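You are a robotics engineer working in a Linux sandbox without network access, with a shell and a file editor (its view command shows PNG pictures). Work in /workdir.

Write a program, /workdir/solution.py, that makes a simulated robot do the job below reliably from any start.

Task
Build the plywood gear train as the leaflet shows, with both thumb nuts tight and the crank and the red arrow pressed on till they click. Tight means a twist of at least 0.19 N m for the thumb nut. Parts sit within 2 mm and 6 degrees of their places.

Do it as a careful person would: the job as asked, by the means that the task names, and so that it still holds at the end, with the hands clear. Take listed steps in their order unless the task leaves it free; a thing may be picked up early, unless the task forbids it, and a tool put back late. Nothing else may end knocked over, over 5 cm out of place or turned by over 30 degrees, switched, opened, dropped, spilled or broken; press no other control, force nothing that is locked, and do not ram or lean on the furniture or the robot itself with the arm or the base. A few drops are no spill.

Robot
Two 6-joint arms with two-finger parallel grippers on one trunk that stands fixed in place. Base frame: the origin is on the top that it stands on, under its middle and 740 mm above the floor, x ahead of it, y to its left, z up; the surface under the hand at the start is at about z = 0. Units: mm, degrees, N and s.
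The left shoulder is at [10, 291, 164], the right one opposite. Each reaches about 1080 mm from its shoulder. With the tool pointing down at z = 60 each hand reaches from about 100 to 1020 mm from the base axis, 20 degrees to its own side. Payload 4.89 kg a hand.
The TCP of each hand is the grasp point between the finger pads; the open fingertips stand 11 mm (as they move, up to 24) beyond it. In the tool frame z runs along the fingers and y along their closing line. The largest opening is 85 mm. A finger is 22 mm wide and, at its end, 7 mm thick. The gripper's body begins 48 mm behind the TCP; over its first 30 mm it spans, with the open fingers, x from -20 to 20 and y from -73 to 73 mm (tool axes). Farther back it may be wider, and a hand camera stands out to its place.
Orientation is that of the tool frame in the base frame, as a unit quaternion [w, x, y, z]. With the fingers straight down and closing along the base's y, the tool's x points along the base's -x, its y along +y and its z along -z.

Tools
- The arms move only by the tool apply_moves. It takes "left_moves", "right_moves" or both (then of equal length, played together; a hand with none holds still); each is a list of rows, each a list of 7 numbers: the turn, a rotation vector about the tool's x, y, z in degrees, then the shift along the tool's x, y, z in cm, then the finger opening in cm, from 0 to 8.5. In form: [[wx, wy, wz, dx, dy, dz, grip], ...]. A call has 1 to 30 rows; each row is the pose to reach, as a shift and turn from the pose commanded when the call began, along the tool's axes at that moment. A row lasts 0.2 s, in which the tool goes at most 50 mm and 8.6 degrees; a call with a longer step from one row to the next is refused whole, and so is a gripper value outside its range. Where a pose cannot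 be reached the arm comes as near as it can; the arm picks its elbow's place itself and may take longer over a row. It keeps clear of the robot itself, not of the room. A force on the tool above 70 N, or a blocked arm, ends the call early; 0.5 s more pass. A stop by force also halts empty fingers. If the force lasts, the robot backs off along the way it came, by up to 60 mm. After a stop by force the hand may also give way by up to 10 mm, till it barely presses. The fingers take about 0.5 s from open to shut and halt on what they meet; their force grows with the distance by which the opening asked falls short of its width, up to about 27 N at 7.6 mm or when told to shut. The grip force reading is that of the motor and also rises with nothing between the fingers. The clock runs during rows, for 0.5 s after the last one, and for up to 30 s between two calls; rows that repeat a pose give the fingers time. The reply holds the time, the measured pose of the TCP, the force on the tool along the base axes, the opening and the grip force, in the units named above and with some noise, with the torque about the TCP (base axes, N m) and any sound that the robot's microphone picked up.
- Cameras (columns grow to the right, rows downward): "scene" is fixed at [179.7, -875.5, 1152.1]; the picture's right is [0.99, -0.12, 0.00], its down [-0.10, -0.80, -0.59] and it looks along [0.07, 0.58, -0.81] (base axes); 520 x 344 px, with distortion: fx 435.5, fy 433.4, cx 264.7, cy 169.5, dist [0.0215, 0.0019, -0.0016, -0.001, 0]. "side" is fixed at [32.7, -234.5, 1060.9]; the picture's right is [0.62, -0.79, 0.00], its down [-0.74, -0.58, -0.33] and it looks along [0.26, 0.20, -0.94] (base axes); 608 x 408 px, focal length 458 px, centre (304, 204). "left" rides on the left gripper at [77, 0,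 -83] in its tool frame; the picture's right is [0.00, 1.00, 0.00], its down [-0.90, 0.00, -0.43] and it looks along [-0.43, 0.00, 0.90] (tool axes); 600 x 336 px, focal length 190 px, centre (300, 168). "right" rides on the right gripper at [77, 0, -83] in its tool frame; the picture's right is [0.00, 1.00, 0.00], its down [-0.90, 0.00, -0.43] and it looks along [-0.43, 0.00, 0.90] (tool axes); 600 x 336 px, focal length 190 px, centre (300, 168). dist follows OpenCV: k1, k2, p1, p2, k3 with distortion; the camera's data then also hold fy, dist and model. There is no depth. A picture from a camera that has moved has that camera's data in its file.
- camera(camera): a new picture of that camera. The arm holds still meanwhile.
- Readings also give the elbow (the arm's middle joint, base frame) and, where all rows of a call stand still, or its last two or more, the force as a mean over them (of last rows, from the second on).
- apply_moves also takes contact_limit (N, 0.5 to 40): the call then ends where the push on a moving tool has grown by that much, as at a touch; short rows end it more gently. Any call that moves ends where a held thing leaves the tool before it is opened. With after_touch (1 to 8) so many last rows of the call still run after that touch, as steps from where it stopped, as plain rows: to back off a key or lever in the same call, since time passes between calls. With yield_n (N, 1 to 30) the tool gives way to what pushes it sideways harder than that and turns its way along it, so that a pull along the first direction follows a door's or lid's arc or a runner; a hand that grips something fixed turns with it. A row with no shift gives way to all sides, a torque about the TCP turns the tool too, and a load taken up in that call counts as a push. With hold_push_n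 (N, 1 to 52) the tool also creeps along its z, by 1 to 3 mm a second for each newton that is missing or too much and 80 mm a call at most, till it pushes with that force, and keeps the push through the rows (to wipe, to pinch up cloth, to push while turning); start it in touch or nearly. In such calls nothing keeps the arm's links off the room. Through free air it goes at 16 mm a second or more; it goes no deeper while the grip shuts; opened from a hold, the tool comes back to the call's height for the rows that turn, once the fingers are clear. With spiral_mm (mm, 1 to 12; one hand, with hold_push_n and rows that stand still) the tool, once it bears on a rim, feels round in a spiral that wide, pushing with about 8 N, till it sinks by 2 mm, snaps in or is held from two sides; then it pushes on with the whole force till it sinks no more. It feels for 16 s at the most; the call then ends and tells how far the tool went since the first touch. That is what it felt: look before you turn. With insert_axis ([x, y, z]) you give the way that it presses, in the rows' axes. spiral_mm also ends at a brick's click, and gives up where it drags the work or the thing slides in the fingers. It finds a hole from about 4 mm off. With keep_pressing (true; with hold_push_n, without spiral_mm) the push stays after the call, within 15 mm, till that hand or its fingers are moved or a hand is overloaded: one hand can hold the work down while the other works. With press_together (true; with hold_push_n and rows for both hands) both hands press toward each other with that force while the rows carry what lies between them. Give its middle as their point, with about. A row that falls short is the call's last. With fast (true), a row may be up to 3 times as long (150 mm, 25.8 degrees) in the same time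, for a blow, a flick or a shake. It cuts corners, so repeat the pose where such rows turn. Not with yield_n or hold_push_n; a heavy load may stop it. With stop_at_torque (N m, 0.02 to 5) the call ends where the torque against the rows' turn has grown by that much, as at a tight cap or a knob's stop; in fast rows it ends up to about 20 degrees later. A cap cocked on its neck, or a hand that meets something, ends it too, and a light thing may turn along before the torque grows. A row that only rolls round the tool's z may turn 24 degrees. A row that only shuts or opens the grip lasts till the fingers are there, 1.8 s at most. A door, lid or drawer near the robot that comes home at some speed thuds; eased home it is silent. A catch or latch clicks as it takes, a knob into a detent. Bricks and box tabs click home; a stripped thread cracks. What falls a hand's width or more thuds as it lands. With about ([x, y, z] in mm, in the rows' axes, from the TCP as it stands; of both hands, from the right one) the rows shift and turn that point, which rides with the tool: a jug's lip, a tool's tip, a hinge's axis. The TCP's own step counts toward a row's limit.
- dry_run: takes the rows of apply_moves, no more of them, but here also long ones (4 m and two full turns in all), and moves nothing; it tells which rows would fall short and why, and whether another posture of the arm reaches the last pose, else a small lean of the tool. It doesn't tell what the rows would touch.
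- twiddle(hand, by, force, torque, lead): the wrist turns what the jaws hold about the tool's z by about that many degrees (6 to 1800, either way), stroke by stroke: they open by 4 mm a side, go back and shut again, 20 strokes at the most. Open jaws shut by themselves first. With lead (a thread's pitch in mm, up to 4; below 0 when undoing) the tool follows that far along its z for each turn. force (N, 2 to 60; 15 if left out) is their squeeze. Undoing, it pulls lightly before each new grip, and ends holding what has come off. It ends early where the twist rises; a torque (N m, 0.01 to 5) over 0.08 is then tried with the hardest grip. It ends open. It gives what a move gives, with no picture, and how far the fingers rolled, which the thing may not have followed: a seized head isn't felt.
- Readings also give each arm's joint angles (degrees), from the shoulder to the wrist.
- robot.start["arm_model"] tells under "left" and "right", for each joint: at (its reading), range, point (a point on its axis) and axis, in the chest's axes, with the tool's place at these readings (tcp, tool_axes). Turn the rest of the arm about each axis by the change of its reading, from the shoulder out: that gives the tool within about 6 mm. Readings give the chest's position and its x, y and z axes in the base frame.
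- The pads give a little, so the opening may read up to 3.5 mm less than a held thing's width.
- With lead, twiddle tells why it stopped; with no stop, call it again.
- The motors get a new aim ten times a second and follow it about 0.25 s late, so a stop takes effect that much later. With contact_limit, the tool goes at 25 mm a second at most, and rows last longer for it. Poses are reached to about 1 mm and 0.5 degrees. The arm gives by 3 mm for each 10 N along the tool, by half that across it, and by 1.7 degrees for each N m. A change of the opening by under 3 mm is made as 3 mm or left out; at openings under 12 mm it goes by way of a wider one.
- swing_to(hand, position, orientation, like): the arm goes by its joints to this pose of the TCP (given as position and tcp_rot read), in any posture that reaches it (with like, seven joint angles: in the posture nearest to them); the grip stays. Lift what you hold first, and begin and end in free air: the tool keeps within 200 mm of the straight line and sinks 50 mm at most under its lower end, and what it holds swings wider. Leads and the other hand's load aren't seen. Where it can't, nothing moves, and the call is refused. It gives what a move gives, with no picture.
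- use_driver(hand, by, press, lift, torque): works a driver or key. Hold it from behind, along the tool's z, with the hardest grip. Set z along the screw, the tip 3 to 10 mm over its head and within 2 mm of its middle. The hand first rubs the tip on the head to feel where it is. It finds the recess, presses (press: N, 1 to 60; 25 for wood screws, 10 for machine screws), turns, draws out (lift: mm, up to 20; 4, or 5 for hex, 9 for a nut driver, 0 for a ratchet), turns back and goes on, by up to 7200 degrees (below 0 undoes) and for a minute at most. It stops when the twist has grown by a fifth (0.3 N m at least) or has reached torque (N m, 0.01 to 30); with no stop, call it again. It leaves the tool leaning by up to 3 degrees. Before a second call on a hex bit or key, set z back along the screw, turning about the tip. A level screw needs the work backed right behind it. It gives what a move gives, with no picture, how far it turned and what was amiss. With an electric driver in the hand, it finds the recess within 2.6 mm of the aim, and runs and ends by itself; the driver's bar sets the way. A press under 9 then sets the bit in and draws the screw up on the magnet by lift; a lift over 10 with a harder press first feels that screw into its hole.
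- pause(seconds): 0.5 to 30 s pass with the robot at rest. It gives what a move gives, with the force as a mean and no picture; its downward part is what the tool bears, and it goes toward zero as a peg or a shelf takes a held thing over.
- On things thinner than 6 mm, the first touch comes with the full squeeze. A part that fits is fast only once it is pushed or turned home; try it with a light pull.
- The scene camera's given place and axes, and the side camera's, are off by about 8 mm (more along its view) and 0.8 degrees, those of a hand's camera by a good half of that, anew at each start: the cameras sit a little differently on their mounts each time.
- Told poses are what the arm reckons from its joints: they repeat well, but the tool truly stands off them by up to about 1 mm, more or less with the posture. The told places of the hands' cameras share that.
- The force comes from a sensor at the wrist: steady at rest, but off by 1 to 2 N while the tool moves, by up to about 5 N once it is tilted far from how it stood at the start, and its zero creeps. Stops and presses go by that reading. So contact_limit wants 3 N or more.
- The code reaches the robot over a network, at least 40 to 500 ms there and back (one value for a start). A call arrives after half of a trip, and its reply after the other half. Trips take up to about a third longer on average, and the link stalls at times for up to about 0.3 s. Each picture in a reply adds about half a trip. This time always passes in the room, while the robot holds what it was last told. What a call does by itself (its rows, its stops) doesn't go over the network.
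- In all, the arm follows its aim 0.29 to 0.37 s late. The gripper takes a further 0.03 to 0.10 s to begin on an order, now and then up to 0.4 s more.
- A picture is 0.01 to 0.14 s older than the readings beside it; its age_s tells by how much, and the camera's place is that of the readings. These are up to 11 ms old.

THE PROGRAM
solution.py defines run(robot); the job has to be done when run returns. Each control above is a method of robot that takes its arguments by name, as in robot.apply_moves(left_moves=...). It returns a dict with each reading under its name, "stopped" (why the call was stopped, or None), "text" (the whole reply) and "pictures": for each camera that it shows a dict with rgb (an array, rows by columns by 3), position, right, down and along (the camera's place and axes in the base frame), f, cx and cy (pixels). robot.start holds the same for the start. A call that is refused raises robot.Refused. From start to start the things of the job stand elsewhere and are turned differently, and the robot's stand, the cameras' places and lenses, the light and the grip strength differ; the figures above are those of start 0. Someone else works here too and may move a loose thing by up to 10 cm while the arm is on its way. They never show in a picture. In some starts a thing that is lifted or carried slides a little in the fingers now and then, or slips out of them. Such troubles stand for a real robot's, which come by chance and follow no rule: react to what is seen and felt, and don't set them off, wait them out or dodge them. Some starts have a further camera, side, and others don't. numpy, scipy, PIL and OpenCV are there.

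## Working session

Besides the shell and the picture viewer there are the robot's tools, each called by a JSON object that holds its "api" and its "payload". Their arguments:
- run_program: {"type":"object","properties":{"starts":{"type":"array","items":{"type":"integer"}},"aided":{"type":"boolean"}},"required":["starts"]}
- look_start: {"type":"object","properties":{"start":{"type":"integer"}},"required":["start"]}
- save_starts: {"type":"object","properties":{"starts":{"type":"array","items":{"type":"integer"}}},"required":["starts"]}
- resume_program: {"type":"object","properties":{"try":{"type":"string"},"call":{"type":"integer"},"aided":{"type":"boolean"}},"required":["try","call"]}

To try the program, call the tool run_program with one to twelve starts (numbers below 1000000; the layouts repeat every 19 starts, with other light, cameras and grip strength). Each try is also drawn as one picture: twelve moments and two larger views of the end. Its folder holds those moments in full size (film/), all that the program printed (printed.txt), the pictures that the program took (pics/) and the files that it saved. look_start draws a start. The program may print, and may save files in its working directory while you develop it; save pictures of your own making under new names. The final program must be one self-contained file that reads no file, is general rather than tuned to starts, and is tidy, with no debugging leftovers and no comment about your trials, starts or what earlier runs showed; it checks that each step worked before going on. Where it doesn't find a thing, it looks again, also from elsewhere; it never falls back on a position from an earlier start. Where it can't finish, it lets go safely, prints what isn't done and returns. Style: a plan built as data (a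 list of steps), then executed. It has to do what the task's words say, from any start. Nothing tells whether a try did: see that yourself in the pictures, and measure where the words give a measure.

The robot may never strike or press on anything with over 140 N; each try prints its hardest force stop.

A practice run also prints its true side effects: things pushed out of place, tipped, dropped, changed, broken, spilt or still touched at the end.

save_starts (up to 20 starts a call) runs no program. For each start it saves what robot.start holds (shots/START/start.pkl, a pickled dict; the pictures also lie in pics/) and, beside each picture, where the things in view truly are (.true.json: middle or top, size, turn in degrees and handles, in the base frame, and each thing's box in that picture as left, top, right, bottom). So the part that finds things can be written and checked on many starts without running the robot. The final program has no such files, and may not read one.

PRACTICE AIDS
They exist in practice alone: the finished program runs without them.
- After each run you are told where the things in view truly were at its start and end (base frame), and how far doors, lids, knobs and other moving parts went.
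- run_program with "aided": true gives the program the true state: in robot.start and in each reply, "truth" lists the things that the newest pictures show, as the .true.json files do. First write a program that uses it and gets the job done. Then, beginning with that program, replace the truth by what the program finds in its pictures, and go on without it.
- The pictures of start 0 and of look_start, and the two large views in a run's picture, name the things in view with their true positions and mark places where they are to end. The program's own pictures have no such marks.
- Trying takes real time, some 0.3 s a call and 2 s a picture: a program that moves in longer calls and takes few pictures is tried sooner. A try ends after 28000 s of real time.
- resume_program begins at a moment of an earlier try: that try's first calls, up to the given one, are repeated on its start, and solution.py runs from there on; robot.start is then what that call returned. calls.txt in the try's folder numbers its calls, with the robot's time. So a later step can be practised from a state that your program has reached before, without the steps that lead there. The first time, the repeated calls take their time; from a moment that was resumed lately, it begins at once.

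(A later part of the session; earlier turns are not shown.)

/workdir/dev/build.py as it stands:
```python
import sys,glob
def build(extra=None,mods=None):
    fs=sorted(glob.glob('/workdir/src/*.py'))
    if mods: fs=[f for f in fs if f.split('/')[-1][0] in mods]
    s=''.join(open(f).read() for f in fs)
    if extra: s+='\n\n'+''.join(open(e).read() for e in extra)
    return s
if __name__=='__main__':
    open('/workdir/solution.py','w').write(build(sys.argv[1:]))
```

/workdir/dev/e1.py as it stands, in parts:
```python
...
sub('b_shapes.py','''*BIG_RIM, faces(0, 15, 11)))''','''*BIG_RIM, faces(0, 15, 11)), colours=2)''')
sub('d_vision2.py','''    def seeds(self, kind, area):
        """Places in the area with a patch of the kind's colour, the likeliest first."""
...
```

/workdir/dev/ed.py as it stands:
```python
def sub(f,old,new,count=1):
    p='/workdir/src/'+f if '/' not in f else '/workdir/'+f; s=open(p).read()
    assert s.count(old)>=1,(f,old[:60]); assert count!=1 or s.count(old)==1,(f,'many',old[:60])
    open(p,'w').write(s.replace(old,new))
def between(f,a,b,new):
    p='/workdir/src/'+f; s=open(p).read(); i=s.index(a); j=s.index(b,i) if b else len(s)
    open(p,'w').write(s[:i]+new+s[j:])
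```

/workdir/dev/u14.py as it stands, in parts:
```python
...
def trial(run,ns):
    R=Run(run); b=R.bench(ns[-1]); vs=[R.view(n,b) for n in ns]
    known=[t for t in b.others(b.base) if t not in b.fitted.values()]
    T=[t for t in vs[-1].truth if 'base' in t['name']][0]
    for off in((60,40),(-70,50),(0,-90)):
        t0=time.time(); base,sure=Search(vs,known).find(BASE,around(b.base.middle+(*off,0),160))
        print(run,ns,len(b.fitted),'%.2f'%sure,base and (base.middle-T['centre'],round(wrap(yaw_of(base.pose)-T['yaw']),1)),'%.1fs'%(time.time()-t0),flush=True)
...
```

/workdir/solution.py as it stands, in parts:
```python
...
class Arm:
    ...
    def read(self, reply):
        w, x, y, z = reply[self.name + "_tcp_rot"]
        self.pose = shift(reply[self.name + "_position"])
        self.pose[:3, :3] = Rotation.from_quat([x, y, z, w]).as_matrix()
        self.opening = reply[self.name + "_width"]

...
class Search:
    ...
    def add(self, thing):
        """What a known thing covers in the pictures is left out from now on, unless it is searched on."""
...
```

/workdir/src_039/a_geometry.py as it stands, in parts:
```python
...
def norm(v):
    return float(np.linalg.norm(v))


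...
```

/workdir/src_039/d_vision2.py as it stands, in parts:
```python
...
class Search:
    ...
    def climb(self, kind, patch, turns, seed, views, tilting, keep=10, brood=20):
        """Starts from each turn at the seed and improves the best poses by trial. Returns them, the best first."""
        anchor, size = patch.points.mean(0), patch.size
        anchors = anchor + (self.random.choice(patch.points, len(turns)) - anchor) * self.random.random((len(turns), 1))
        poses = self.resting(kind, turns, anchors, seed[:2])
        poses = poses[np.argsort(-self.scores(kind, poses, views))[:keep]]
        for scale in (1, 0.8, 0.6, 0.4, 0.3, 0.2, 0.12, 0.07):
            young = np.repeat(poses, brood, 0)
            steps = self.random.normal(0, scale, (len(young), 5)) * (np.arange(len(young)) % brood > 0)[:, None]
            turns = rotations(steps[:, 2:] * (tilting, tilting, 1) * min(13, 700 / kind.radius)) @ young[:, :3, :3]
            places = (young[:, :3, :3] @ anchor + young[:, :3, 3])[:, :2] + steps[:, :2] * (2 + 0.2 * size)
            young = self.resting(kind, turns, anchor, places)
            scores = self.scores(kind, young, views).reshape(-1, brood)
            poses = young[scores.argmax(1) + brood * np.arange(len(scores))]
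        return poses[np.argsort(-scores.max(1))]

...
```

```bash
cd /workdir; export OMP_NUM_THREADS=1 OPENBLAS_NUM_THREADS=1; diff <(sed -E 's/[0-9]+s//g' /tmp/p2_after3.txt) <(sed -E 's/[0-9]+s//g' /tmp/p2_after4.txt) | cut -c1-200; python dev/build.py; cat src/a_geometry.py; awk 'length>120{print FILENAME": "FNR}' solution.py; python - <<'E'
import ast,re,collections
s=open('/workdir/solution.py').read(); t=ast.parse(s)
words=collections.Counter(re.findall(r'[A-Za-z_]\w*',s))
defs=set()
for n in ast.walk(t):
    if isinstance(n,(ast.FunctionDef,ast.ClassDef)): defs.add(n.name)
    if isinstance(n,ast.Name) and isinstance(n.ctx,ast.Store): defs.add(n.id)
    if isinstance(n,ast.Attribute) and isinstance(n.ctx,ast.Store): defs.add(n.attr)
    if isinstance(n,ast.alias): defs.add((n.asname or n.name).split('.')[0])
print('used once',[d for d in defs if words[d]<2])
for f in ast.walk(t):
    if isinstance(f,ast.FunctionDef):
        st={n.id for n in ast.walk(f) if isinstance(n,ast.Name) and isinstance(n.ctx,ast.Store)}|{a.arg for a in f.args.args}
        ld={n.id for n in ast.walk(f) if isinstance(n,ast.Name) and isinstance(n.ctx,ast.Load)}
        u=st-ld-{'_','self'}
        if u: print(f.name,u)
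print(len(s.split('\n')),'lines', re.findall(r'open\(|pickle|truth|start \d|trial|debug',s))
E
```

```text
import collections
import contextlib
import functools
import itertools
import math
import random
from dataclasses import dataclass, field

import cv2
import numpy as np
from scipy.spatial.transform import Rotation

# ----------------------------------------------------------------------------
# Geometry. Lengths are in mm, angles in degrees, poses are 4 x 4 matrices.
# ----------------------------------------------------------------------------

X, Y, Z = np.eye(3)


def unit(v):
    v = np.asarray(v, float)
    return v / (np.linalg.norm(v, axis=-1, keepdims=True) + 1e-12)


def norm(v):
    return float(np.linalg.norm(v))


def wrap(angle, period=360.0):
    return (angle + period / 2) % period - period / 2


def heading(v):
    return math.degrees(math.atan2(v[1], v[0]))


def toward(angle):
    return np.array([math.cos(math.radians(angle)), math.sin(math.radians(angle)), 0.0])


def between(a, b):
    return math.degrees(math.acos(np.clip(unit(a) @ unit(b), -1, 1)))


def shift(*offset):
    pose = np.eye(4)
    pose[:3, 3] = np.ravel(offset)
    return pose


def turn(vector):
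    """The pose turned by a rotation vector."""
    pose = np.eye(4)
    pose[:3, :3] = cv2.Rodrigues(np.radians(np.asarray(vector, float)))[0]
    return pose


def turn_of(pose):
    return Rotation.from_matrix(pose[:3, :3]).as_rotvec(degrees=True)


def about(point, vector):
    return shift(point) @ turn(vector) @ shift(-np.asarray(point))


def nudge(six):
    """A pose from three shifts and a rotation vector."""
    pose = turn(six[3:])
    pose[:3, 3] = six[:3]
    return pose


def flat(x, y, z, yaw):
    return nudge([x, y, z, 0, 0, yaw])


def frame(x, y, z, origin):
    """The rigid pose nearest to these axes."""
    pose = shift(origin)
    left, _, right = np.linalg.svd(np.column_stack([x, y, z]))
    pose[:3, :3] = left @ right
    return pose


def rigid(pose):
    return frame(*pose[:3].T)


def inverse(pose):
    back = np.eye(4)
    back[:3, :3] = pose[:3, :3].T
    back[:3, 3] = -pose[:3, :3].T @ pose[:3, 3]
    return back


def apply(pose, points):
    return np.asarray(points, float) @ pose[:3, :3].T + pose[:3, 3]


def yaw_of(pose):
    return heading(pose[:3, 0])


def tilt_of(pose):
    return between(pose[:3, 2], Z)


def off_level(pose):
    """The tilt from upright or from upside down."""
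    return abs(wrap(tilt_of(pose), 180))


def aligning(a, b):
    """The rotation vector of the shortest turn from direction a to direction b."""
    axis = np.cross(a, b)
    if norm(axis) < 1e-6:
        axis = np.cross(a, X if abs(a[0]) < 0.9 else Y)
    return unit(axis) * between(a, b)


def levelled(pose):
    """The pose turned upright or upside down, whichever is nearer."""
    return turn(aligning(pose[:3, 2], Z * np.sign(pose[2, 2]))) @ pose


@dataclass
class Solid:
    """A box, or a cylinder along z, given by its middle pose and its half sizes."""
    pose: np.ndarray
    half: np.ndarray
    round: bool = False

    def moved(self, pose):
        return Solid(pose @ self.pose, self.half, self.round)

    def distance(self, points):
        x, y, z = (np.abs(points @ axis - self.pose[:3, 3] @ axis) for axis in self.pose[:3, :3].T)
        beyond = [np.sqrt(x * x + y * y) - self.half[0]] if self.round else [x - self.half[0], y - self.half[1]]
        beyond.append(z - self.half[2])
        outside = np.sqrt(sum(np.maximum(part, 0) ** 2 for part in beyond))
        return outside + np.minimum(functools.reduce(np.maximum, beyond), 0)

    @property
    def top(self):
        return self.pose[2, 3] + np.abs(self.pose[2, :3]) @ self.half

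    def corners(self, grow):
        """Points whose hull is the solid, grown a little, in its own frame."""
        ring = [toward(a)[:2] for a in range(0, 360, 30)] if self.round else itertools.product((-1, 1), repeat=2)
        return np.array([(x, y, z) for x, y in ring for z in (-1, 1)]) * (self.half + grow)

    def hides(self, eye, points, grow):
        """Which points lie behind this solid, seen from the eye."""
        origin = (eye - self.pose[:3, 3]) @ self.pose[:3, :3]
        ray = (points - eye) @ self.pose[:3, :3] + 1e-9
        half = self.half + grow
        a, b = (-half - origin) / ray, (half - origin) / ray
        enter, leave = np.minimum(a, b).max(1), np.maximum(a, b).min(1)
        if self.round:
            square = (ray[:, :2] ** 2).sum(1)
            middle = -(ray[:, :2] @ origin[:2]) / square
            chord = middle ** 2 - (origin[:2] @ origin[:2] - half[0] ** 2) / square
            reach = np.where(chord > 0, np.sqrt(np.abs(chord)), -1.0)
            enter, leave = np.maximum(enter, middle - reach), np.minimum(leave, middle + reach)
        return (enter < leave) & (enter < 1) & (leave > 0)


def box(x0, x1, y0, y1, z0, z1):
    low, high = np.array([x0, y0, z0], float), np.array([x1, y1, z1], float)
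    return Solid(shift((low + high) / 2), np.abs(high - low) / 2)


def cylinder(radius, z0, z1, x=0.0, y=0.0):
    return Solid(shift(x, y, (z0 + z1) / 2), np.array([radius, radius, (z1 - z0) / 2], float), True)
used once ['__post_init__', 'run', '__str__']
2471 lines ['trial']
```

```bash
cd /workdir; python - <<'E'
exec(open('/workdir/dev/ed.py').read())
sub('d_vision2.py','''"""Starts from each turn at the seed and improves the best poses by trial. Returns them, the best first."""''','''"""Starts from each turn at the seed and betters the best poses by random steps. Returns them, ranked."""''')
E
python dev/build.py; head -24 solution.py; awk 'length>120' solution.py; python -c "import solution; print(len(solution.PLAN))"; rm -rf __pycache__; cp -r src src_040; md5sum solution.py
```

```text
import collections
import contextlib
import functools
import itertools
import math
import random
from dataclasses import dataclass, field

import cv2
import numpy as np
from scipy.spatial.transform import Rotation

# ----------------------------------------------------------------------------
# Geometry. Lengths are in mm, angles in degrees, poses are 4 x 4 matrices.
# ----------------------------------------------------------------------------

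X, Y, Z = np.eye(3)


def unit(v):
    v = np.asarray(v, float)
    return v / (np.linalg.norm(v, axis=-1, keepdims=True) + 1e-12)


13
bf4e888ebeada024f08602d16bd17f98  solution.py
```

{"api": "run_program", "payload": {"starts": [300,301,302,303,304,305,306,307,308,309,310,311]}}

```text
start 300: the program ran to its end; ended at 1475 s after 590 calls; force stops 0; side effects: none; picture: runs/040_start300/film.png
truly, at the start (base frame, mm): gear train base middle [311.0, 139.0, 37.0], turned -97.0 degrees; drive pinion middle [155.0, 544.0, 11.0], turned -88.0 degrees; double gear middle [364.0, 450.0, 24.0], turned -77.0 degrees; double gear middle [180.0, 290.0, 8.0], turned 85.0 degrees; output gear middle [305.0, 349.0, 41.0], turned 33.0 degrees; short spacer middle [357.0, 583.0, 5.0], turned -24.0 degrees; tall spacer middle [297.0, 467.0, 25.0], turned -124.0 degrees; pillar sleeve middle [452.0, -228.0, 18.0], turned -74.0 degrees; pillar sleeve middle [318.0, -108.0, 34.0], turned -92.0 degrees; bridge plate middle [377.0, -162.0, 28.0], turned -92.0 degrees; thumb nut middle [318.0, -67.0, 22.0], turned 167.0 degrees; thumb nut middle [215.0, -165.0, 11.0], turned 112.0 degrees; crank middle [318.0, -204.0, 27.0], turned -58.0 degrees; arrow middle [432.0, -100.0, 6.0], turned 46.0 degrees; gear train leaflet middle [603.0, 127.0, 133.0], turned -94.0 degrees; gear parts board middle [320.0, 440.0, 8.0], turned -90.0 degrees
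truly, at the end (base frame, mm): gear train base middle [308.0, 139.0, 37.0], turned -96.0 degrees; drive pinion middle [314.0, 203.0, 56.0], turned 84.0 degrees; double gear middle [306.0, 118.0, 39.0], turned -95.0 degrees; double gear middle [310.0, 160.0, 30.0], turned 84.0 degrees; output gear middle [301.0, 76.0, 65.0], turned 82.0 degrees; tall spacer middle [301.0, 75.0, 31.0], turned -31.0 degrees; pillar sleeve middle [296.0, 28.0, 38.0], turned -40.0 degrees; pillar sleeve middle [320.0, 251.0, 38.0], turned 161.0 degrees; bridge plate middle [307.0, 139.0, 59.0], turned 84.0 degrees; thumb nut middle [320.0, 250.0, 68.0], turned 3.0 degrees; thumb nut middle [295.0, 28.0, 68.0], turned -73.0 degrees; crank middle [302.0, 204.0, 91.0], turned -96.0 degrees; arrow middle [290.0, 77.0, 86.0], turned -97.0 degrees; gear parts board middle [320.0, 440.0, 8.0], turned -90.0 degrees; bridge parts board middle [315.0, -160.0, 13.0], turned -92.0 degrees
The gear train is built.

start 301: the program ran to its end; ended at 1380 s after 525 calls; force stops 0; side effects: none; picture: runs/040_start301/film.png
truly, at the start (base frame, mm): gear train base middle [324.0, 62.0, 37.0], turned -2.0 degrees; drive pinion middle [250.0, 165.0, 34.0], turned -178.0 degrees; double gear middle [346.0, 356.0, 24.0], turned -81.0 degrees; double gear middle [180.0, 364.0, 8.0], turned 55.0 degrees; output gear middle [380.0, 245.0, 41.0], turned -161.0 degrees; short spacer middle [465.0, 427.0, 5.0], turned -157.0 degrees; tall spacer middle [274.0, 365.0, 25.0], turned 180.0 degrees; pillar sleeve middle [370.0, -50.0, 18.0], turned 12.0 degrees; pillar sleeve middle [315.0, -241.0, 34.0], turned -59.0 degrees; bridge plate middle [361.0, -269.0, 28.0], turned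 -90.0 degrees; thumb nut middle [172.0, -120.0, 6.0], turned 4.0 degrees; thumb nut middle [431.0, -238.0, 6.0], turned 5.0 degrees; crank middle [296.0, -280.0, 27.0], turned -83.0 degrees; arrow middle [307.0, -143.0, 22.0], turned -156.0 degrees; gear train leaflet middle [612.0, 96.0, 133.0], turned -90.0 degrees; bridge parts board middle [299.0, -269.0, 13.0], turned -90.0 degrees
truly, at the end (base frame, mm): gear train base middle [323.0, 60.0, 37.0], turned -2.0 degrees; drive pinion middle [259.0, 62.0, 56.0], turned 179.0 degrees; double gear middle [302.0, 61.0, 30.0], turned 180.0 degrees; double gear middle [344.0, 60.0, 39.0], turned -1.0 degrees; output gear middle [387.0, 58.0, 65.0], turned 176.0 degrees; short spacer middle [345.0, 59.0, 27.0], turned 10.0 degrees; tall spacer middle [387.0, 58.0, 31.0], turned -170.0 degrees; pillar sleeve middle [211.0, 63.0, 38.0], turned 19.0 degrees; pillar sleeve middle [435.0, 57.0, 38.0], turned 63.0 degrees; bridge plate middle [323.0, 60.0, 59.0], turned 178.0 degrees; thumb nut middle [211.0, 63.0, 68.0], turned -38.0 degrees; thumb nut middle [435.0, 57.0, 68.0], turned 80.0 degrees; crank middle [259.0, 50.0, 91.0], turned -1.0 degrees; arrow middle [387.0, 47.0, 86.0], turned -2.0 degrees; gear parts board middle [302.0, 348.0, 8.0], turned -94.0 degrees; bridge parts board middle [299.0, -269.0, 13.0], turned -90.0 degrees
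The gear train is built.

start 302: the program ran to its end; ended at 1464 s after 608 calls; force stops 0; side effects: none; picture: runs/040_start302/film.png
truly, at the start (base frame, mm): gear train base middle [322.0, -9.0, 37.0], turned -99.0 degrees; drive pinion middle [465.0, 244.0, 34.0], turned 26.0 degrees; double gear middle [364.0, 300.0, 24.0], turned -77.0 degrees; double gear middle [201.0, 301.0, 15.0], turned -75.0 degrees; output gear middle [407.0, 176.0, 41.0], turned 2.0 degrees; short spacer middle [242.0, 458.0, 5.0], turned 131.0 degrees; tall spacer middle [274.0, 312.0, 25.0], turned -90.0 degrees; pillar sleeve middle [421.0, -155.0, 18.0], turned -84.0 degrees; pillar sleeve middle [324.0, -284.0, 34.0], turned -147.0 degrees; bridge plate middle [408.0, -311.0, 28.0], turned -82.0 degrees; thumb nut middle [340.0, -429.0, 22.0], turned 1.0 degrees; thumb nut middle [230.0, -343.0, 6.0], turned -37.0 degrees; crank middle [322.0, -360.0, 27.0], turned -52.0 degrees; arrow middle [193.0, -392.0, 6.0], turned 27.0 degrees; gear train leaflet middle [595.0, -20.0, 133.0], turned -96.0 degrees; bridge parts board middle [347.0, -320.0, 13.0], turned -82.0 degrees
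truly, at the end (base frame, mm): gear train base middle [319.0, -9.0, 37.0], turned -100.0 degrees; drive pinion middle [330.0, 54.0, 56.0], turned 80.0 degrees; double gear middle [323.0, 12.0, 30.0], turned 80.0 degrees; double gear middle [316.0, -30.0, 39.0], turned 82.0 degrees; output gear middle [308.0, -73.0, 65.0], turned -102.0 degrees; short spacer middle [316.0, -30.0, 27.0], turned 11.0 degrees; tall spacer middle [308.0, -73.0, 31.0], turned -156.0 degrees; pillar sleeve middle [337.0, 101.0, 38.0], turned -66.0 degrees; pillar sleeve middle [300.0, -120.0, 38.0], turned -7.0 degrees; bridge plate middle [319.0, -9.0, 59.0], turned 80.0 degrees; thumb nut middle [301.0, -120.0, 68.0], turned -55.0 degrees; thumb nut middle [338.0, 101.0, 68.0], turned -14.0 degrees; crank middle [318.0, 56.0, 91.0], turned -100.0 degrees; arrow middle [298.0, -71.0, 86.0], turned -100.0 degrees; gear parts board middle [320.0, 290.0, 8.0], turned -90.0 degrees; bridge parts board middle [347.0, -320.0, 13.0], turned -82.0 degrees
The gear train is built.

start 303: the program ran to its end; ended at 1467 s after 657 calls; force stops 0; side effects: none; picture: runs/040_start303/film.png
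truly, at the start (base frame, mm): gear train base middle [287.0, -57.0, 37.0], turned 67.0 degrees; drive pinion middle [461.0, 188.0, 34.0], turned -166.0 degrees; double gear middle [364.0, 250.0, 24.0], turned -77.0 degrees; double gear middle [235.0, 144.0, 24.0], turned 111.0 degrees; output gear middle [368.0, 160.0, 41.0], turned -90.0 degrees; short spacer middle [433.0, 107.0, 5.0], turned -31.0 degrees; tall spacer middle [273.0, 292.0, 25.0], turned 105.0 degrees; pillar sleeve middle [467.0, -356.0, 18.0], turned -105.0 degrees; pillar sleeve middle [336.0, -303.0, 34.0], turned -87.0 degrees; bridge plate middle [398.0, -352.0, 28.0], turned -87.0 degrees; thumb nut middle [183.0, -270.0, 6.0], turned -165.0 degrees; thumb nut middle [208.0, -391.0, 6.0], turned -168.0 degrees; crank middle [331.0, -354.0, 27.0], turned 104.0 degrees; arrow middle [289.0, -553.0, 6.0], turned -15.0 degrees; gear train leaflet middle [614.0, -39.0, 133.0], turned -90.0 degrees; bridge parts board middle [337.0, -355.0, 13.0], turned -87.0 degrees
truly, at the end (base frame, mm): gear train base middle [286.0, -57.0, 37.0], turned 67.0 degrees; drive pinion middle [261.0, -116.0, 56.0], turned 64.0 degrees; double gear middle [294.0, -37.0, 39.0], turned 67.0 degrees; double gear middle [278.0, -77.0, 30.0], turned 71.0 degrees; output gear middle [310.0, 2.0, 65.0], turned -116.0 degrees; tall spacer middle [310.0, 2.0, 31.0], turned 62.0 degrees; pillar sleeve middle [329.0, 46.0, 38.0], turned 45.0 degrees; pillar sleeve middle [243.0, -160.0, 38.0], turned -42.0 degrees; bridge plate middle [286.0, -57.0, 59.0], turned -113.0 degrees; thumb nut middle [242.0, -160.0, 68.0], turned 155.0 degrees; thumb nut middle [329.0, 46.0, 68.0], turned -26.0 degrees; crank middle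 [272.0, -121.0, 91.0], turned 65.0 degrees; arrow middle [320.0, -2.0, 86.0], turned 67.0 degrees; gear parts board middle [320.0, 240.0, 8.0], turned -90.0 degrees; bridge parts board middle [337.0, -355.0, 13.0], turned -87.0 degrees
the drive pinion on the first axle: the drive pinion slipped out of the fingers
the drive pinion on the first axle: the drive pinion is no longer where it was
The gear train is built.

start 304: the program ran to its end; ended at 1586 s after 587 calls; force stops 0; side effects: none; picture: runs/040_start304/film.png
truly, at the start (base frame, mm): gear train base middle [287.0, -39.0, 37.0], turned 170.0 degrees; drive pinion middle [475.0, 195.0, 34.0], turned 13.0 degrees; double gear middle [359.0, 255.0, 24.0], turned -25.0 degrees; double gear middle [391.0, 140.0, 24.0], turned 80.0 degrees; output gear middle [177.0, 340.0, 25.0], turned -135.0 degrees; short spacer middle [320.0, 415.0, 5.0], turned 49.0 degrees; tall spacer middle [295.0, 263.0, 25.0], turned -92.0 degrees; pillar sleeve middle [192.0, -252.0, 18.0], turned -161.0 degrees; pillar sleeve middle [319.0, -353.0, 34.0], turned 39.0 degrees; bridge plate middle [409.0, -360.0, 28.0], turned -83.0 degrees; thumb nut middle [204.0, -346.0, 6.0], turned -174.0 degrees; thumb nut middle [240.0, -482.0, 6.0], turned 131.0 degrees; crank middle [325.0, -403.0, 27.0], turned 46.0 degrees; arrow middle [248.0, -205.0, 6.0], turned 107.0 degrees; gear train leaflet middle [576.0, -71.0, 133.0], turned -88.0 degrees; bridge parts board middle [347.0, -367.0, 13.0], turned -83.0 degrees
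truly, at the end (base frame, mm): gear train base middle [286.0, -41.0, 37.0], turned 170.0 degrees; drive pinion middle [349.0, -52.0, 56.0], turned 170.0 degrees; double gear middle [265.0, -38.0, 39.0], turned -10.0 degrees; double gear middle [307.0, -45.0, 30.0], turned -10.0 degrees; output gear middle [223.0, -30.0, 65.0], turned 168.0 degrees; short spacer middle [265.0, -38.0, 27.0], turned -76.0 degrees; tall spacer middle [223.0, -30.0, 31.0], turned 10.0 degrees; pillar sleeve middle [396.0, -61.0, 38.0], turned -78.0 degrees; pillar sleeve middle [176.0, -22.0, 38.0], turned -167.0 degrees; bridge plate middle [286.0, -41.0, 59.0], turned -10.0 degrees; thumb nut middle [396.0, -61.0, 68.0], turned 164.0 degrees; thumb nut middle [175.0, -22.0, 68.0], turned 11.0 degrees; crank middle [351.0, -40.0, 91.0], turned 170.0 degrees; arrow middle [225.0, -19.0, 86.0], turned 170.0 degrees; bridge parts board middle [347.0, -367.0, 13.0], turned -83.0 degrees; gear parts board middle [340.0, 239.0, 8.0], turned -92.0 degrees
The gear train is built.

start 305: the program ran to its end; ended at 1276 s after 576 calls; force stops 0; side effects: none; picture: runs/040_start305/film.png
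truly, at the start (base frame, mm): gear train base middle [308.0, 37.0, 37.0], turned -87.0 degrees; drive pinion middle [472.0, 361.0, 34.0], turned 169.0 degrees; double gear middle [362.0, 341.0, 24.0], turned -78.0 degrees; double gear middle [208.0, 252.0, 17.0], turned 71.0 degrees; output gear middle [422.0, 196.0, 34.0], turned 43.0 degrees; tall spacer middle [273.0, 355.0, 25.0], turned -91.0 degrees; pillar sleeve middle [205.0, 125.0, 18.0], turned -34.0 degrees; pillar sleeve middle [313.0, -234.0, 34.0], turned -85.0 degrees; bridge plate middle [382.0, -255.0, 28.0], turned -90.0 degrees; thumb nut middle [221.0, -47.0, 6.0], turned -7.0 degrees; thumb nut middle [441.0, -108.0, 6.0], turned 115.0 degrees; crank middle [290.0, -291.0, 27.0], turned -60.0 degrees; arrow middle [274.0, -430.0, 6.0], turned 12.0 degrees; gear train leaflet middle [604.0, 49.0, 133.0], turned -90.0 degrees; bridge parts board middle [320.0, -255.0, 13.0], turned -90.0 degrees; gear parts board middle [318.0, 332.0, 8.0], turned -91.0 degrees
truly, at the end (base frame, mm): gear train base middle [304.0, 36.0, 37.0], turned -88.0 degrees; drive pinion middle [302.0, 100.0, 56.0], turned -87.0 degrees; double gear middle [305.0, 15.0, 39.0], turned 91.0 degrees; double gear middle [303.0, 58.0, 30.0], turned 92.0 degrees; output gear middle [306.0, -28.0, 65.0], turned 90.0 degrees; tall spacer middle [306.0, -28.0, 31.0], turned 111.0 degrees; pillar sleeve middle [300.0, 148.0, 38.0], turned -125.0 degrees; pillar sleeve middle [308.0, -76.0, 38.0], turned -129.0 degrees; bridge plate middle [304.0, 36.0, 59.0], turned 92.0 degrees; thumb nut middle [300.0, 148.0, 68.0], turned 120.0 degrees; thumb nut middle [307.0, -76.0, 68.0], turned 29.0 degrees; crank middle [290.0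, 100.0, 91.0], turned -87.0 degrees; arrow middle [295.0, -28.0, 86.0], turned -88.0 degrees; gear parts board middle [318.0, 332.0, 8.0], turned -91.0 degrees; bridge parts board middle [320.0, -255.0, 13.0], turned -90.0 degrees
the short spacer on the third axle: the short spacer slipped out of the fingers
the double gear on the third axle: the fingers did not close on the double gear as they should
The gear train is built.

start 306: the program ran to its end; ended at 1359 s after 527 calls; force stops 0; side effects: none; picture: runs/040_start306/film.png
truly, at the start (base frame, mm): gear train base middle [231.0, 34.0, 37.0], turned 176.0 degrees; drive pinion middle [145.0, 263.0, 34.0], turned 88.0 degrees; double gear middle [315.0, 345.0, 24.0], turned -78.0 degrees; double gear middle [400.0, 311.0, 8.0], turned 18.0 degrees; output gear middle [327.0, 530.0, 25.0], turned -24.0 degrees; short spacer middle [164.0, 494.0, 5.0], turned 60.0 degrees; tall spacer middle [252.0, 367.0, 25.0], turned -138.0 degrees; pillar sleeve middle [137.0, -79.0, 18.0], turned -24.0 degrees; pillar sleeve middle [295.0, -237.0, 34.0], turned -167.0 degrees; bridge plate middle [346.0, -247.0, 28.0], turned -87.0 degrees; thumb nut middle [357.0, -76.0, 6.0], turned 39.0 degrees; thumb nut middle [232.0, -101.0, 6.0], turned -169.0 degrees; crank middle [240.0, -210.0, 27.0], turned -133.0 degrees; arrow middle [224.0, -408.0, 6.0], turned -89.0 degrees; gear train leaflet middle [563.0, 1.0, 133.0], turned -91.0 degrees; gear parts board middle [271.0, 336.0, 8.0], turned -91.0 degrees
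truly, at the end (base frame, mm): gear train base middle [231.0, 31.0, 37.0], turned 176.0 degrees; drive pinion middle [294.0, 26.0, 56.0], turned 176.0 degrees; double gear middle [209.0, 32.0, 39.0], turned -4.0 degrees; double gear middle [252.0, 29.0, 30.0], turned 176.0 degrees; output gear middle [167.0, 35.0, 65.0], turned -7.0 degrees; short spacer middle [209.0, 32.0, 27.0], turned 46.0 degrees; tall spacer middle [167.0, 36.0, 31.0], turned -106.0 degrees; pillar sleeve middle [342.0, 23.0, 38.0], turned 18.0 degrees; pillar sleeve middle [119.0, 39.0, 38.0], turned -5.0 degrees; bridge plate middle [231.0, 31.0, 59.0], turned 176.0 degrees; thumb nut middle [342.0, 23.0, 68.0], turned -87.0 degrees; thumb nut middle [119.0, 39.0, 68.0], turned -88.0 degrees; crank middle [295.0, 38.0, 91.0], turned 176.0 degrees; arrow middle [168.0, 46.0, 86.0], turned 175.0 degrees; gear parts board middle [271.0, 336.0, 8.0], turned -91.0 degrees; bridge parts board middle [284.0, -250.0, 13.0], turned -87.0 degrees
the output gear on the fourth axle: the output gear seems to have moved
The gear train is built.

start 307: the program ran to its end; ended at 1369 s after 513 calls; force stops 0; side effects: none; picture: runs/040_start307/film.png
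truly, at the start (base frame, mm): gear train base middle [312.0, 42.0, 37.0], turned -91.0 degrees; drive pinion middle [297.0, 432.0, 50.0], turned -77.0 degrees; double gear middle [365.0, 359.0, 24.0], turned -76.0 degrees; double gear middle [167.0, 161.0, 8.0], turned -113.0 degrees; output gear middle [216.0, 302.0, 36.0], turned 1.0 degrees; short spacer middle [303.0, 506.0, 5.0], turned 34.0 degrees; tall spacer middle [275.0, 369.0, 25.0], turned -89.0 degrees; pillar sleeve middle [441.0, -333.0, 18.0], turned 20.0 degrees; pillar sleeve middle [336.0, -243.0, 34.0], turned -123.0 degrees; bridge plate middle [382.0, -255.0, 28.0], turned -90.0 degrees; thumb nut middle [197.0, -157.0, 6.0], turned -62.0 degrees; thumb nut middle [187.0, -312.0, 6.0], turned 51.0 degrees; crank middle [284.0, -241.0, 27.0], turned 147.0 degrees; arrow middle [207.0, -64.0, 6.0], turned -120.0 degrees; gear train leaflet middle [594.0, 25.0, 133.0], turned -89.0 degrees; gear parts board middle [321.0, 348.0, 8.0], turned -89.0 degrees
truly, at the end (base frame, mm): gear train base middle [309.0, 41.0, 37.0], turned -92.0 degrees; drive pinion middle [312.0, 105.0, 56.0], turned 91.0 degrees; double gear middle [308.0, 20.0, 39.0], turned -90.0 degrees; double gear middle [310.0, 62.0, 30.0], turned -97.0 degrees; output gear middle [307.0, -23.0, 65.0], turned -94.0 degrees; short spacer middle [308.0, 20.0, 27.0], turned -47.0 degrees; tall spacer middle [307.0, -23.0, 31.0], turned 63.0 degrees; pillar sleeve middle [305.0, -71.0, 38.0], turned 109.0 degrees; pillar sleeve middle [313.0, 153.0, 38.0], turned -72.0 degrees; bridge plate middle [310.0, 41.0, 59.0], turned -92.0 degrees; thumb nut middle [313.0, 153.0, 68.0], turned 20.0 degrees; thumb nut middle [305.0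, -71.0, 68.0], turned 60.0 degrees; crank middle [300.0, 105.0, 91.0], turned -90.0 degrees; arrow middle [296.0, -23.0, 86.0], turned -92.0 degrees; gear parts board middle [321.0, 348.0, 8.0], turned -89.0 degrees; bridge parts board middle [320.0, -255.0, 13.0], turned -90.0 degrees
The gear train is built.

start 308: the program ran to its end; ended at 1327 s after 546 calls; force stops 0; side effects: none; picture: runs/040_start308/film.png
truly, at the start (base frame, mm): gear train base middle [327.0, 146.0, 37.0], turned -92.0 degrees; drive pinion middle [445.0, 550.0, 34.0], turned -106.0 degrees; double gear middle [355.0, 445.0, 24.0], turned -74.0 degrees; double gear middle [221.0, 175.0, 8.0], turned -43.0 degrees; output gear middle [224.0, 547.0, 41.0], turned 128.0 degrees; short spacer middle [311.0, 519.0, 21.0], turned 174.0 degrees; tall spacer middle [290.0, 469.0, 25.0], turned -49.0 degrees; pillar sleeve middle [426.0, -81.0, 18.0], turned -149.0 degrees; pillar sleeve middle [290.0, -97.0, 34.0], turned 27.0 degrees; bridge plate middle [368.0, -152.0, 28.0], turned -91.0 degrees; thumb nut middle [322.0, -327.0, 6.0], turned -65.0 degrees; thumb nut middle [200.0, -172.0, 6.0], turned 50.0 degrees; crank middle [291.0, -163.0, 27.0], turned -103.0 degrees; arrow middle [206.0, -59.0, 6.0], turned 163.0 degrees; gear train leaflet middle [589.0, 197.0, 133.0], turned -94.0 degrees; bridge parts board middle [306.0, -151.0, 13.0], turned -91.0 degrees
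truly, at the end (base frame, mm): gear train base middle [324.0, 146.0, 37.0], turned -92.0 degrees; drive pinion middle [327.0, 210.0, 56.0], turned -93.0 degrees; double gear middle [324.0, 125.0, 39.0], turned 90.0 degrees; double gear middle [325.0, 167.0, 30.0], turned -91.0 degrees; output gear middle [322.0, 82.0, 65.0], turned -94.0 degrees; short spacer middle [323.0, 124.0, 27.0], turned 167.0 degrees; tall spacer middle [322.0, 82.0, 31.0], turned 108.0 degrees; pillar sleeve middle [329.0, 258.0, 38.0], turned -36.0 degrees; pillar sleeve middle [320.0, 34.0, 38.0], turned -103.0 degrees; bridge plate middle [324.0, 146.0, 59.0], turned 88.0 degrees; thumb nut middle [320.0, 34.0, 68.0], turned -122.0 degrees; thumb nut middle [329.0, 258.0, 68.0], turned -33.0 degrees; crank middle [315.0, 210.0, 91.0], turned -93.0 degrees; arrow middle [311.0, 82.0, 86.0], turned -93.0 degrees; gear parts board middle [312.0, 433.0, 8.0], turned -87.0 degrees; bridge parts board middle [306.0, -151.0, 13.0], turned -91.0 degrees
the crank pressed on the drive pinion: the fingers did not close on the crank as they should
The gear train is built.

start 309: the program ran to its end; ended at 1699 s after 743 calls; force stops 0; side effects: none; picture: runs/040_start309/film.png
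truly, at the start (base frame, mm): gear train base middle [274.0, 168.0, 37.0], turned 178.0 degrees; drive pinion middle [412.0, 645.0, 11.0], turned 2.0 degrees; double gear middle [370.0, 404.0, 24.0], turned 135.0 degrees; double gear middle [197.0, 46.0, 8.0], turned -176.0 degrees; output gear middle [219.0, 280.0, 25.0], turned 0.0 degrees; short spacer middle [481.0, 464.0, 5.0], turned -89.0 degrees; tall spacer middle [282.0, 415.0, 25.0], turned 93.0 degrees; pillar sleeve middle [195.0, -55.0, 18.0], turned 145.0 degrees; pillar sleeve middle [315.0, -141.0, 34.0], turned -168.0 degrees; bridge plate middle [390.0, -181.0, 28.0], turned -92.0 degrees; thumb nut middle [291.0, 17.0, 6.0], turned -115.0 degrees; thumb nut middle [395.0, 32.0, 6.0], turned 175.0 degrees; crank middle [297.0, -214.0, 27.0], turned -62.0 degrees; arrow middle [250.0, -122.0, 22.0], turned 27.0 degrees; gear train leaflet middle [598.0, 115.0, 133.0], turned -90.0 degrees; gear parts board middle [326.0, 453.0, 8.0], turned -89.0 degrees
truly, at the end (base frame, mm): gear train base middle [274.0, 169.0, 37.0], turned 178.0 degrees; drive pinion middle [337.0, 167.0, 56.0], turned 178.0 degrees; double gear middle [252.0, 170.0, 39.0], turned -180.0 degrees; double gear middle [295.0, 169.0, 30.0], turned -2.0 degrees; output gear middle [210.0, 172.0, 65.0], turned -2.0 degrees; short spacer middle [252.0, 170.0, 27.0], turned -22.0 degrees; tall spacer middle [210.0, 172.0, 31.0], turned -87.0 degrees; pillar sleeve middle [386.0, 165.0, 38.0], turned 111.0 degrees; pillar sleeve middle [161.0, 174.0, 38.0], turned -54.0 degrees; bridge plate middle [273.0, 170.0, 59.0], turned 178.0 degrees; thumb nut middle [162.0, 174.0, 68.0], turned -64.0 degrees; thumb nut middle [385.0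, 165.0, 68.0], turned 9.0 degrees; crank middle [338.0, 179.0, 91.0], turned 178.0 degrees; arrow middle [210.0, 183.0, 86.0], turned 178.0 degrees; gear parts board middle [326.0, 453.0, 8.0], turned -89.0 degrees; bridge parts board middle [328.0, -179.0, 13.0], turned -92.0 degrees
the drive pinion on the first axle: the drive pinion slipped out of the fingers
the pillar sleeve on the second post: the fingers did not close on the pillar sleeve as they should
the pillar sleeve on the second post: the pillar sleeve slipped out of the fingers
the crank pressed on the drive pinion: the crank slipped out of the fingers
The gear train is built.

start 310: the program ran to its end; ended at 1340 s after 582 calls; force stops 0; side effects: none; picture: runs/040_start310/film.png
truly, at the start (base frame, mm): gear train base middle [275.0, -51.0, 37.0], turned -81.0 degrees; drive pinion middle [361.0, 422.0, 11.0], turned 1.0 degrees; double gear middle [360.0, 249.0, 24.0], turned -79.0 degrees; double gear middle [465.0, 253.0, 8.0], turned 20.0 degrees; output gear middle [427.0, 150.0, 34.0], turned -84.0 degrees; short spacer middle [243.0, 356.0, 21.0], turned -72.0 degrees; tall spacer middle [296.0, 290.0, 25.0], turned -154.0 degrees; pillar sleeve middle [167.0, 62.0, 18.0], turned 119.0 degrees; pillar sleeve middle [297.0, -331.0, 34.0], turned -88.0 degrees; bridge plate middle [359.0, -380.0, 28.0], turned -88.0 degrees; thumb nut middle [250.0, -536.0, 6.0], turned -86.0 degrees; thumb nut middle [166.0, -253.0, 6.0], turned 64.0 degrees; crank middle [294.0, -389.0, 27.0], turned -88.0 degrees; arrow middle [163.0, -157.0, 6.0], turned -155.0 degrees; gear train leaflet middle [618.0, -100.0, 133.0], turned -90.0 degrees; bridge parts board middle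 [297.0, -383.0, 13.0], turned -88.0 degrees
truly, at the end (base frame, mm): gear train base middle [273.0, -52.0, 37.0], turned -82.0 degrees; drive pinion middle [263.0, 11.0, 56.0], turned 95.0 degrees; double gear middle [269.0, -31.0, 30.0], turned -78.0 degrees; double gear middle [276.0, -73.0, 39.0], turned -81.0 degrees; output gear middle [282.0, -115.0, 65.0], turned -84.0 degrees; short spacer middle [276.0, -73.0, 27.0], turned 31.0 degrees; tall spacer middle [282.0, -115.0, 31.0], turned -144.0 degrees; pillar sleeve middle [256.0, 59.0, 38.0], turned -40.0 degrees; pillar sleeve middle [289.0, -163.0, 38.0], turned 165.0 degrees; bridge plate middle [273.0, -52.0, 59.0], turned -82.0 degrees; thumb nut middle [289.0, -163.0, 68.0], turned -78.0 degrees; thumb nut middle [256.0, 59.0, 68.0], turned 127.0 degrees; crank middle [251.0, 10.0, 91.0], turned -84.0 degrees; arrow middle [271.0, -117.0, 86.0], turned -82.0 degrees; bridge parts board middle [297.0, -383.0, 13.0], turned -88.0 degrees; gear parts board middle [316.0, 241.0, 8.0], turned -92.0 degrees
the double gear on the second axle: the fingers did not close on the double gear as they should
The gear train is built.

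start 311: the program ran to its end; ended at 1440 s after 570 calls; force stops 0; side effects: none; picture: runs/040_start311/film.png
truly, at the start (base frame, mm): gear train base middle [292.0, 3.0, 37.0], turned -84.0 degrees; drive pinion middle [187.0, 475.0, 34.0], turned -76.0 degrees; double gear middle [305.0, 341.0, 24.0], turned 14.0 degrees; double gear middle [172.0, -63.0, 8.0], turned 125.0 degrees; output gear middle [160.0, 363.0, 35.0], turned 28.0 degrees; short spacer middle [129.0, 297.0, 5.0], turned -76.0 degrees; tall spacer middle [243.0, 339.0, 25.0], turned 49.0 degrees; pillar sleeve middle [149.0, -298.0, 18.0], turned -29.0 degrees; pillar sleeve middle [288.0, -276.0, 34.0], turned 45.0 degrees; bridge plate middle [332.0, -305.0, 28.0], turned -90.0 degrees; thumb nut middle [391.0, -186.0, 6.0], turned 52.0 degrees; thumb nut middle [239.0, -430.0, 22.0], turned -173.0 degrees; crank middle [234.0, -320.0, 27.0], turned 179.0 degrees; arrow middle [149.0, -348.0, 6.0], turned -161.0 degrees; gear train leaflet middle [561.0, -44.0, 133.0], turned -90.0 degrees; gear parts board middle [270.0, 290.0, 8.0], turned -90.0 degrees
truly, at the end (base frame, mm): gear train base middle [289.0, 2.0, 37.0], turned -85.0 degrees; drive pinion middle [284.0, 65.0, 56.0], turned 95.0 degrees; double gear middle [291.0, -19.0, 39.0], turned -84.0 degrees; double gear middle [288.0, 23.0, 30.0], turned -85.0 degrees; output gear middle [295.0, -62.0, 65.0], turned 93.0 degrees; short spacer middle [291.0, -20.0, 27.0], turned 106.0 degrees; tall spacer middle [295.0, -62.0, 31.0], turned 162.0 degrees; pillar sleeve middle [299.0, -110.0, 38.0], turned -161.0 degrees; pillar sleeve middle [280.0, 114.0, 38.0], turned -110.0 degrees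; bridge plate middle [289.0, 2.0, 59.0], turned -85.0 degrees; thumb nut middle [280.0, 113.0, 68.0], turned -22.0 degrees; thumb nut middle [299.0, -110.0, 68.0], turned -128.0 degrees; crank middle [272.0, 64.0, 91.0], turned -85.0 degrees; arrow middle [284.0, -63.0, 86.0], turned -85.0 degrees; gear parts board middle [270.0, 290.0, 8.0], turned -90.0 degrees; bridge parts board middle [270.0, -305.0, 13.0], turned -90.0 degrees
The gear train is built.
```

View /workdir/runs/040_start309/film.png

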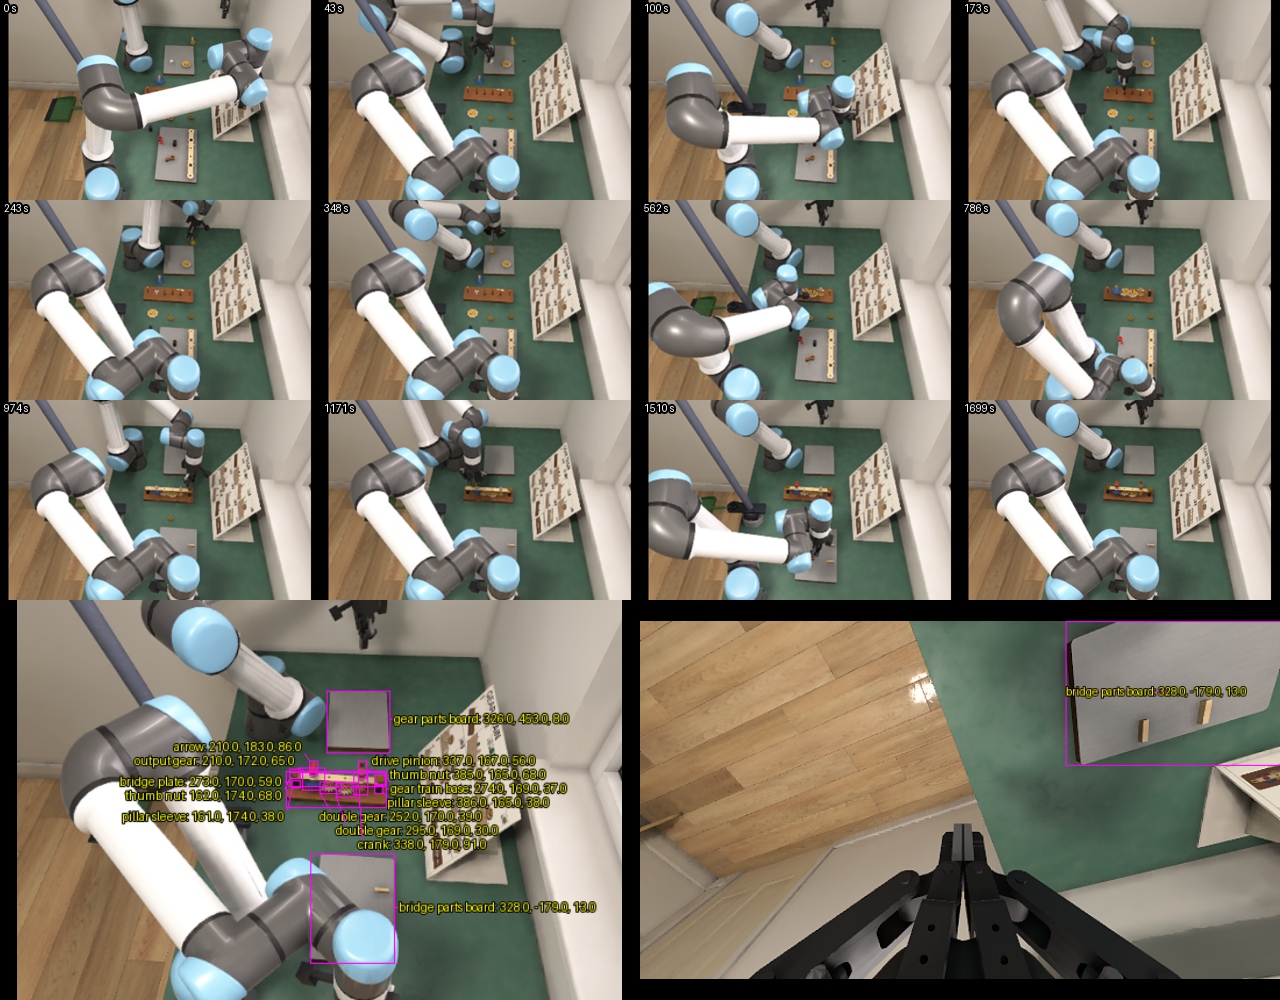

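```bash
cd /workdir; ls runs/040_start309; cat runs/040_start309/printed.txt | head; tail -5 runs/040_start309/calls.txt; grep -c twiddle runs/040_start3*/calls.txt
```

```text
calls.txt
film
film.png
pics
printed.txt
solution.py
the drive pinion on the first axle: the drive pinion slipped out of the fingers
the pillar sleeve on the second post: the fingers did not close on the pillar sleeve as they should
the pillar sleeve on the second post: the pillar sleeve slipped out of the fingers
the crank pressed on the drive pinion: the crank slipped out of the fingers
The gear train is built.
739 1691.4 s apply_moves
740 1692.5 s pause
741 1692.7 s camera
742 1696.0 s apply_moves
743 1698.6 s apply_moves
runs/040_start300/calls.txt:6
runs/040_start301/calls.txt:6
runs/040_start302/calls.txt:7
runs/040_start303/calls.txt:6
runs/040_start304/calls.txt:7
runs/040_start305/calls.txt:7
runs/040_start306/calls.txt:7
runs/040_start307/calls.txt:7
runs/040_start308/calls.txt:7
runs/040_start309/calls.txt:6
runs/040_start310/calls.txt:6
runs/040_start311/calls.txt:7
```

```bash
cd /workdir; cat > dev/check_end.py <<'E'
import sys,numpy as np
# per start: base x y yaw | name x y z [yaw] ...
SEAT={'p':[(-63.9,0,56.3)],'d':[(-21.3,0,29.5),(21.3,0,38.5)],'o':[(63.9,0,65.3)],'s':[(21.3,0,26.5)],'t':[(63.9,0,31)],'v':[(-111.9,0,38),(111.9,0,38)],
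      'b':[(0,0,59)],'n':[(-111.9,0,68),(111.9,0,68)],'c':[(-63.9,-12,90.8)],'a':[(63.9,-11.1,85.8)]}
w=lambda a,p=360:(a+p/2)%p-p/2
for line in open(sys.argv[1]):
    n,base,*parts=[p.split() for p in line.split('|')]
    x,y,yaw=map(float,base); c,s=np.cos(np.radians(yaw)),np.sin(np.radians(yaw)); worst=(0,''); turns={}
    for k,*v in parts:
        v=list(map(float,v)); dx,dy=v[0]-x,v[1]-y; l=np.array([c*dx+s*dy,-s*dx+c*dy,v[2]])
        worst=max(worst,(round(min(np.linalg.norm(l-q) for q in SEAT[k]),1),k))
        if len(v)>3: turns[k]=w(v[3]-yaw,180 if k=='b' else 360)
    print(n[0],len(parts),'parts; worst',float(worst[0]),worst[1],{k:float(t) for k,t in turns.items()})
E
cat > /tmp/e40.txt <<'E'
300|308 139 -96|p 314 203 56|d 306 118 39|d 310 160 30|o 301 76 65|t 301 75 31|v 296 28 38|v 320 251 38|b 307 139 59 84|n 320 250 68|n 295 28 68|c 302 204 91 -96|a 290 77 86 -97
301|323 60 -2|p 259 62 56|d 302 61 30|d 344 60 39|o 387 58 65|s 345 59 27|t 387 58 31|v 211 63 38|v 435 57 38|b 323 60 59 178|n 211 63 68|n 435 57 68|c 259 50 91 -1|a 387 47 86 -2
302|319 -9 -100|p 330 54 56|d 323 12 30|d 316 -30 39|o 308 -73 65|s 316 -30 27|t 308 -73 31|v 337 101 38|v 300 -120 38|b 319 -9 59 80|n 301 -120 68|n 338 101 68|c 318 56 91 -100|a 298 -71 86 -100
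303|286 -57 67|p 261 -116 56|d 294 -37 39|d 278 -77 30|o 310 2 65|t 310 2 31|v 329 46 38|v 243 -160 38|b 286 -57 59 -113|n 242 -160 68|n 329 46 68|c 272 -121 91 65|a 320 -2 86 67
304|286 -41 170|p 349 -52 56|d 265 -38 39|d 307 -45 30|o 223 -30 65|s 265 -38 27|t 223 -30 31|v 396 -61 38|v 176 -22 38|b 286 -41 59 -10|n 396 -61 68|n 175 -22 68|c 351 -40 91 170|a 225 -19 86 170
305|304 36 -88|p 302 100 56|d 305 15 39|d 303 58 30|o 306 -28 65|t 306 -28 31|v 300 148 38|v 308 -76 38|b 304 36 59 92|n 300 148 68|n 307 -76 68|c 290 100 91 -87|a 295 -28 86 -88
306|231 31 176|p 294 26 56|d 209 32 39|d 252 29 30|o 167 35 65|s 209 32 27|t 167 36 31|v 342 23 38|v 119 39 38|b 231 31 59 176|n 342 23 68|n 119 39 68|c 295 38 91 176|a 168 46 86 175
307|309 41 -92|p 312 105 56|d 308 20 39|d 310 62 30|o 307 -23 65|s 308 20 27|t 307 -23 31|v 305 -71 38|v 313 153 38|b 310 41 59 -92|n 313 153 68|n 305 -71 68|c 300 105 91 -90|a 296 -23 86 -92
308|324 146 -92|p 327 210 56|d 324 125 39|d 325 167 30|o 322 82 65|s 323 124 27|t 322 82 31|v 329 258 38|v 320 34 38|b 324 146 59 88|n 320 34 68|n 329 258 68|c 315 210 91 -93|a 311 82 86 -93
309|274 169 178|p 337 167 56|d 252 170 39|d 295 169 30|o 210 172 65|s 252 170 27|t 210 172 31|v 386 165 38|v 161 174 38|b 273 170 59 178|n 162 174 68|n 385 165 68|c 338 179 91 178|a 210 183 86 178
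310|273 -52 -82|p 263 11 56|d 269 -31 30|d 276 -73 39|o 282 -115 65|s 276 -73 27|t 282 -115 31|v 256 59 38|v 289 -163 38|b 273 -52 59 -82|n 289 -163 68|n 256 59 68|c 251 10 91 -84|a 271 -117 86 -82
311|289 2 -85|p 284 65 56|d 291 -19 39|d 288 23 30|o 295 -62 65|s 291 -20 27|t 295 -62 31|v 299 -110 38|v 280 114 38|b 289 2 59 -85|n 280 113 68|n 299 -110 68|c 272 64 91 -85|a 284 -63 86 -85
E
python dev/check_end.py /tmp/e40.txt
```

```text
300 12 parts; worst 1.3 n {'b': 0.0, 'c': 0.0, 'a': -1.0}
301 13 parts; worst 0.9 v {'b': 0.0, 'c': 1.0, 'a': 0.0}
302 13 parts; worst 1.6 n {'b': 0.0, 'c': 0.0, 'a': 0.0}
303 12 parts; worst 1.3 a {'b': 0.0, 'c': -2.0, 'a': 0.0}
304 13 parts; worst 0.9 s {'b': 0.0, 'c': 0.0, 'a': 0.0}
305 12 parts; worst 0.9 n {'b': 0.0, 'c': 1.0, 'a': 0.0}
306 13 parts; worst 1.0 s {'b': 0.0, 'c': 0.0, 'a': -1.0}
307 13 parts; worst 1.0 b {'b': 0.0, 'c': 2.0, 'a': 0.0}
308 13 parts; worst 1.1 v {'b': 0.0, 'c': -1.0, 'a': -1.0}
309 13 parts; worst 1.6 v {'b': 0.0, 'c': 0.0, 'a': 0.0}
310 13 parts; worst 1.4 v {'b': 0.0, 'c': -2.0, 'a': 0.0}
311 13 parts; worst 1.0 d {'b': 0.0, 'c': 0.0, 'a': 0.0}
```

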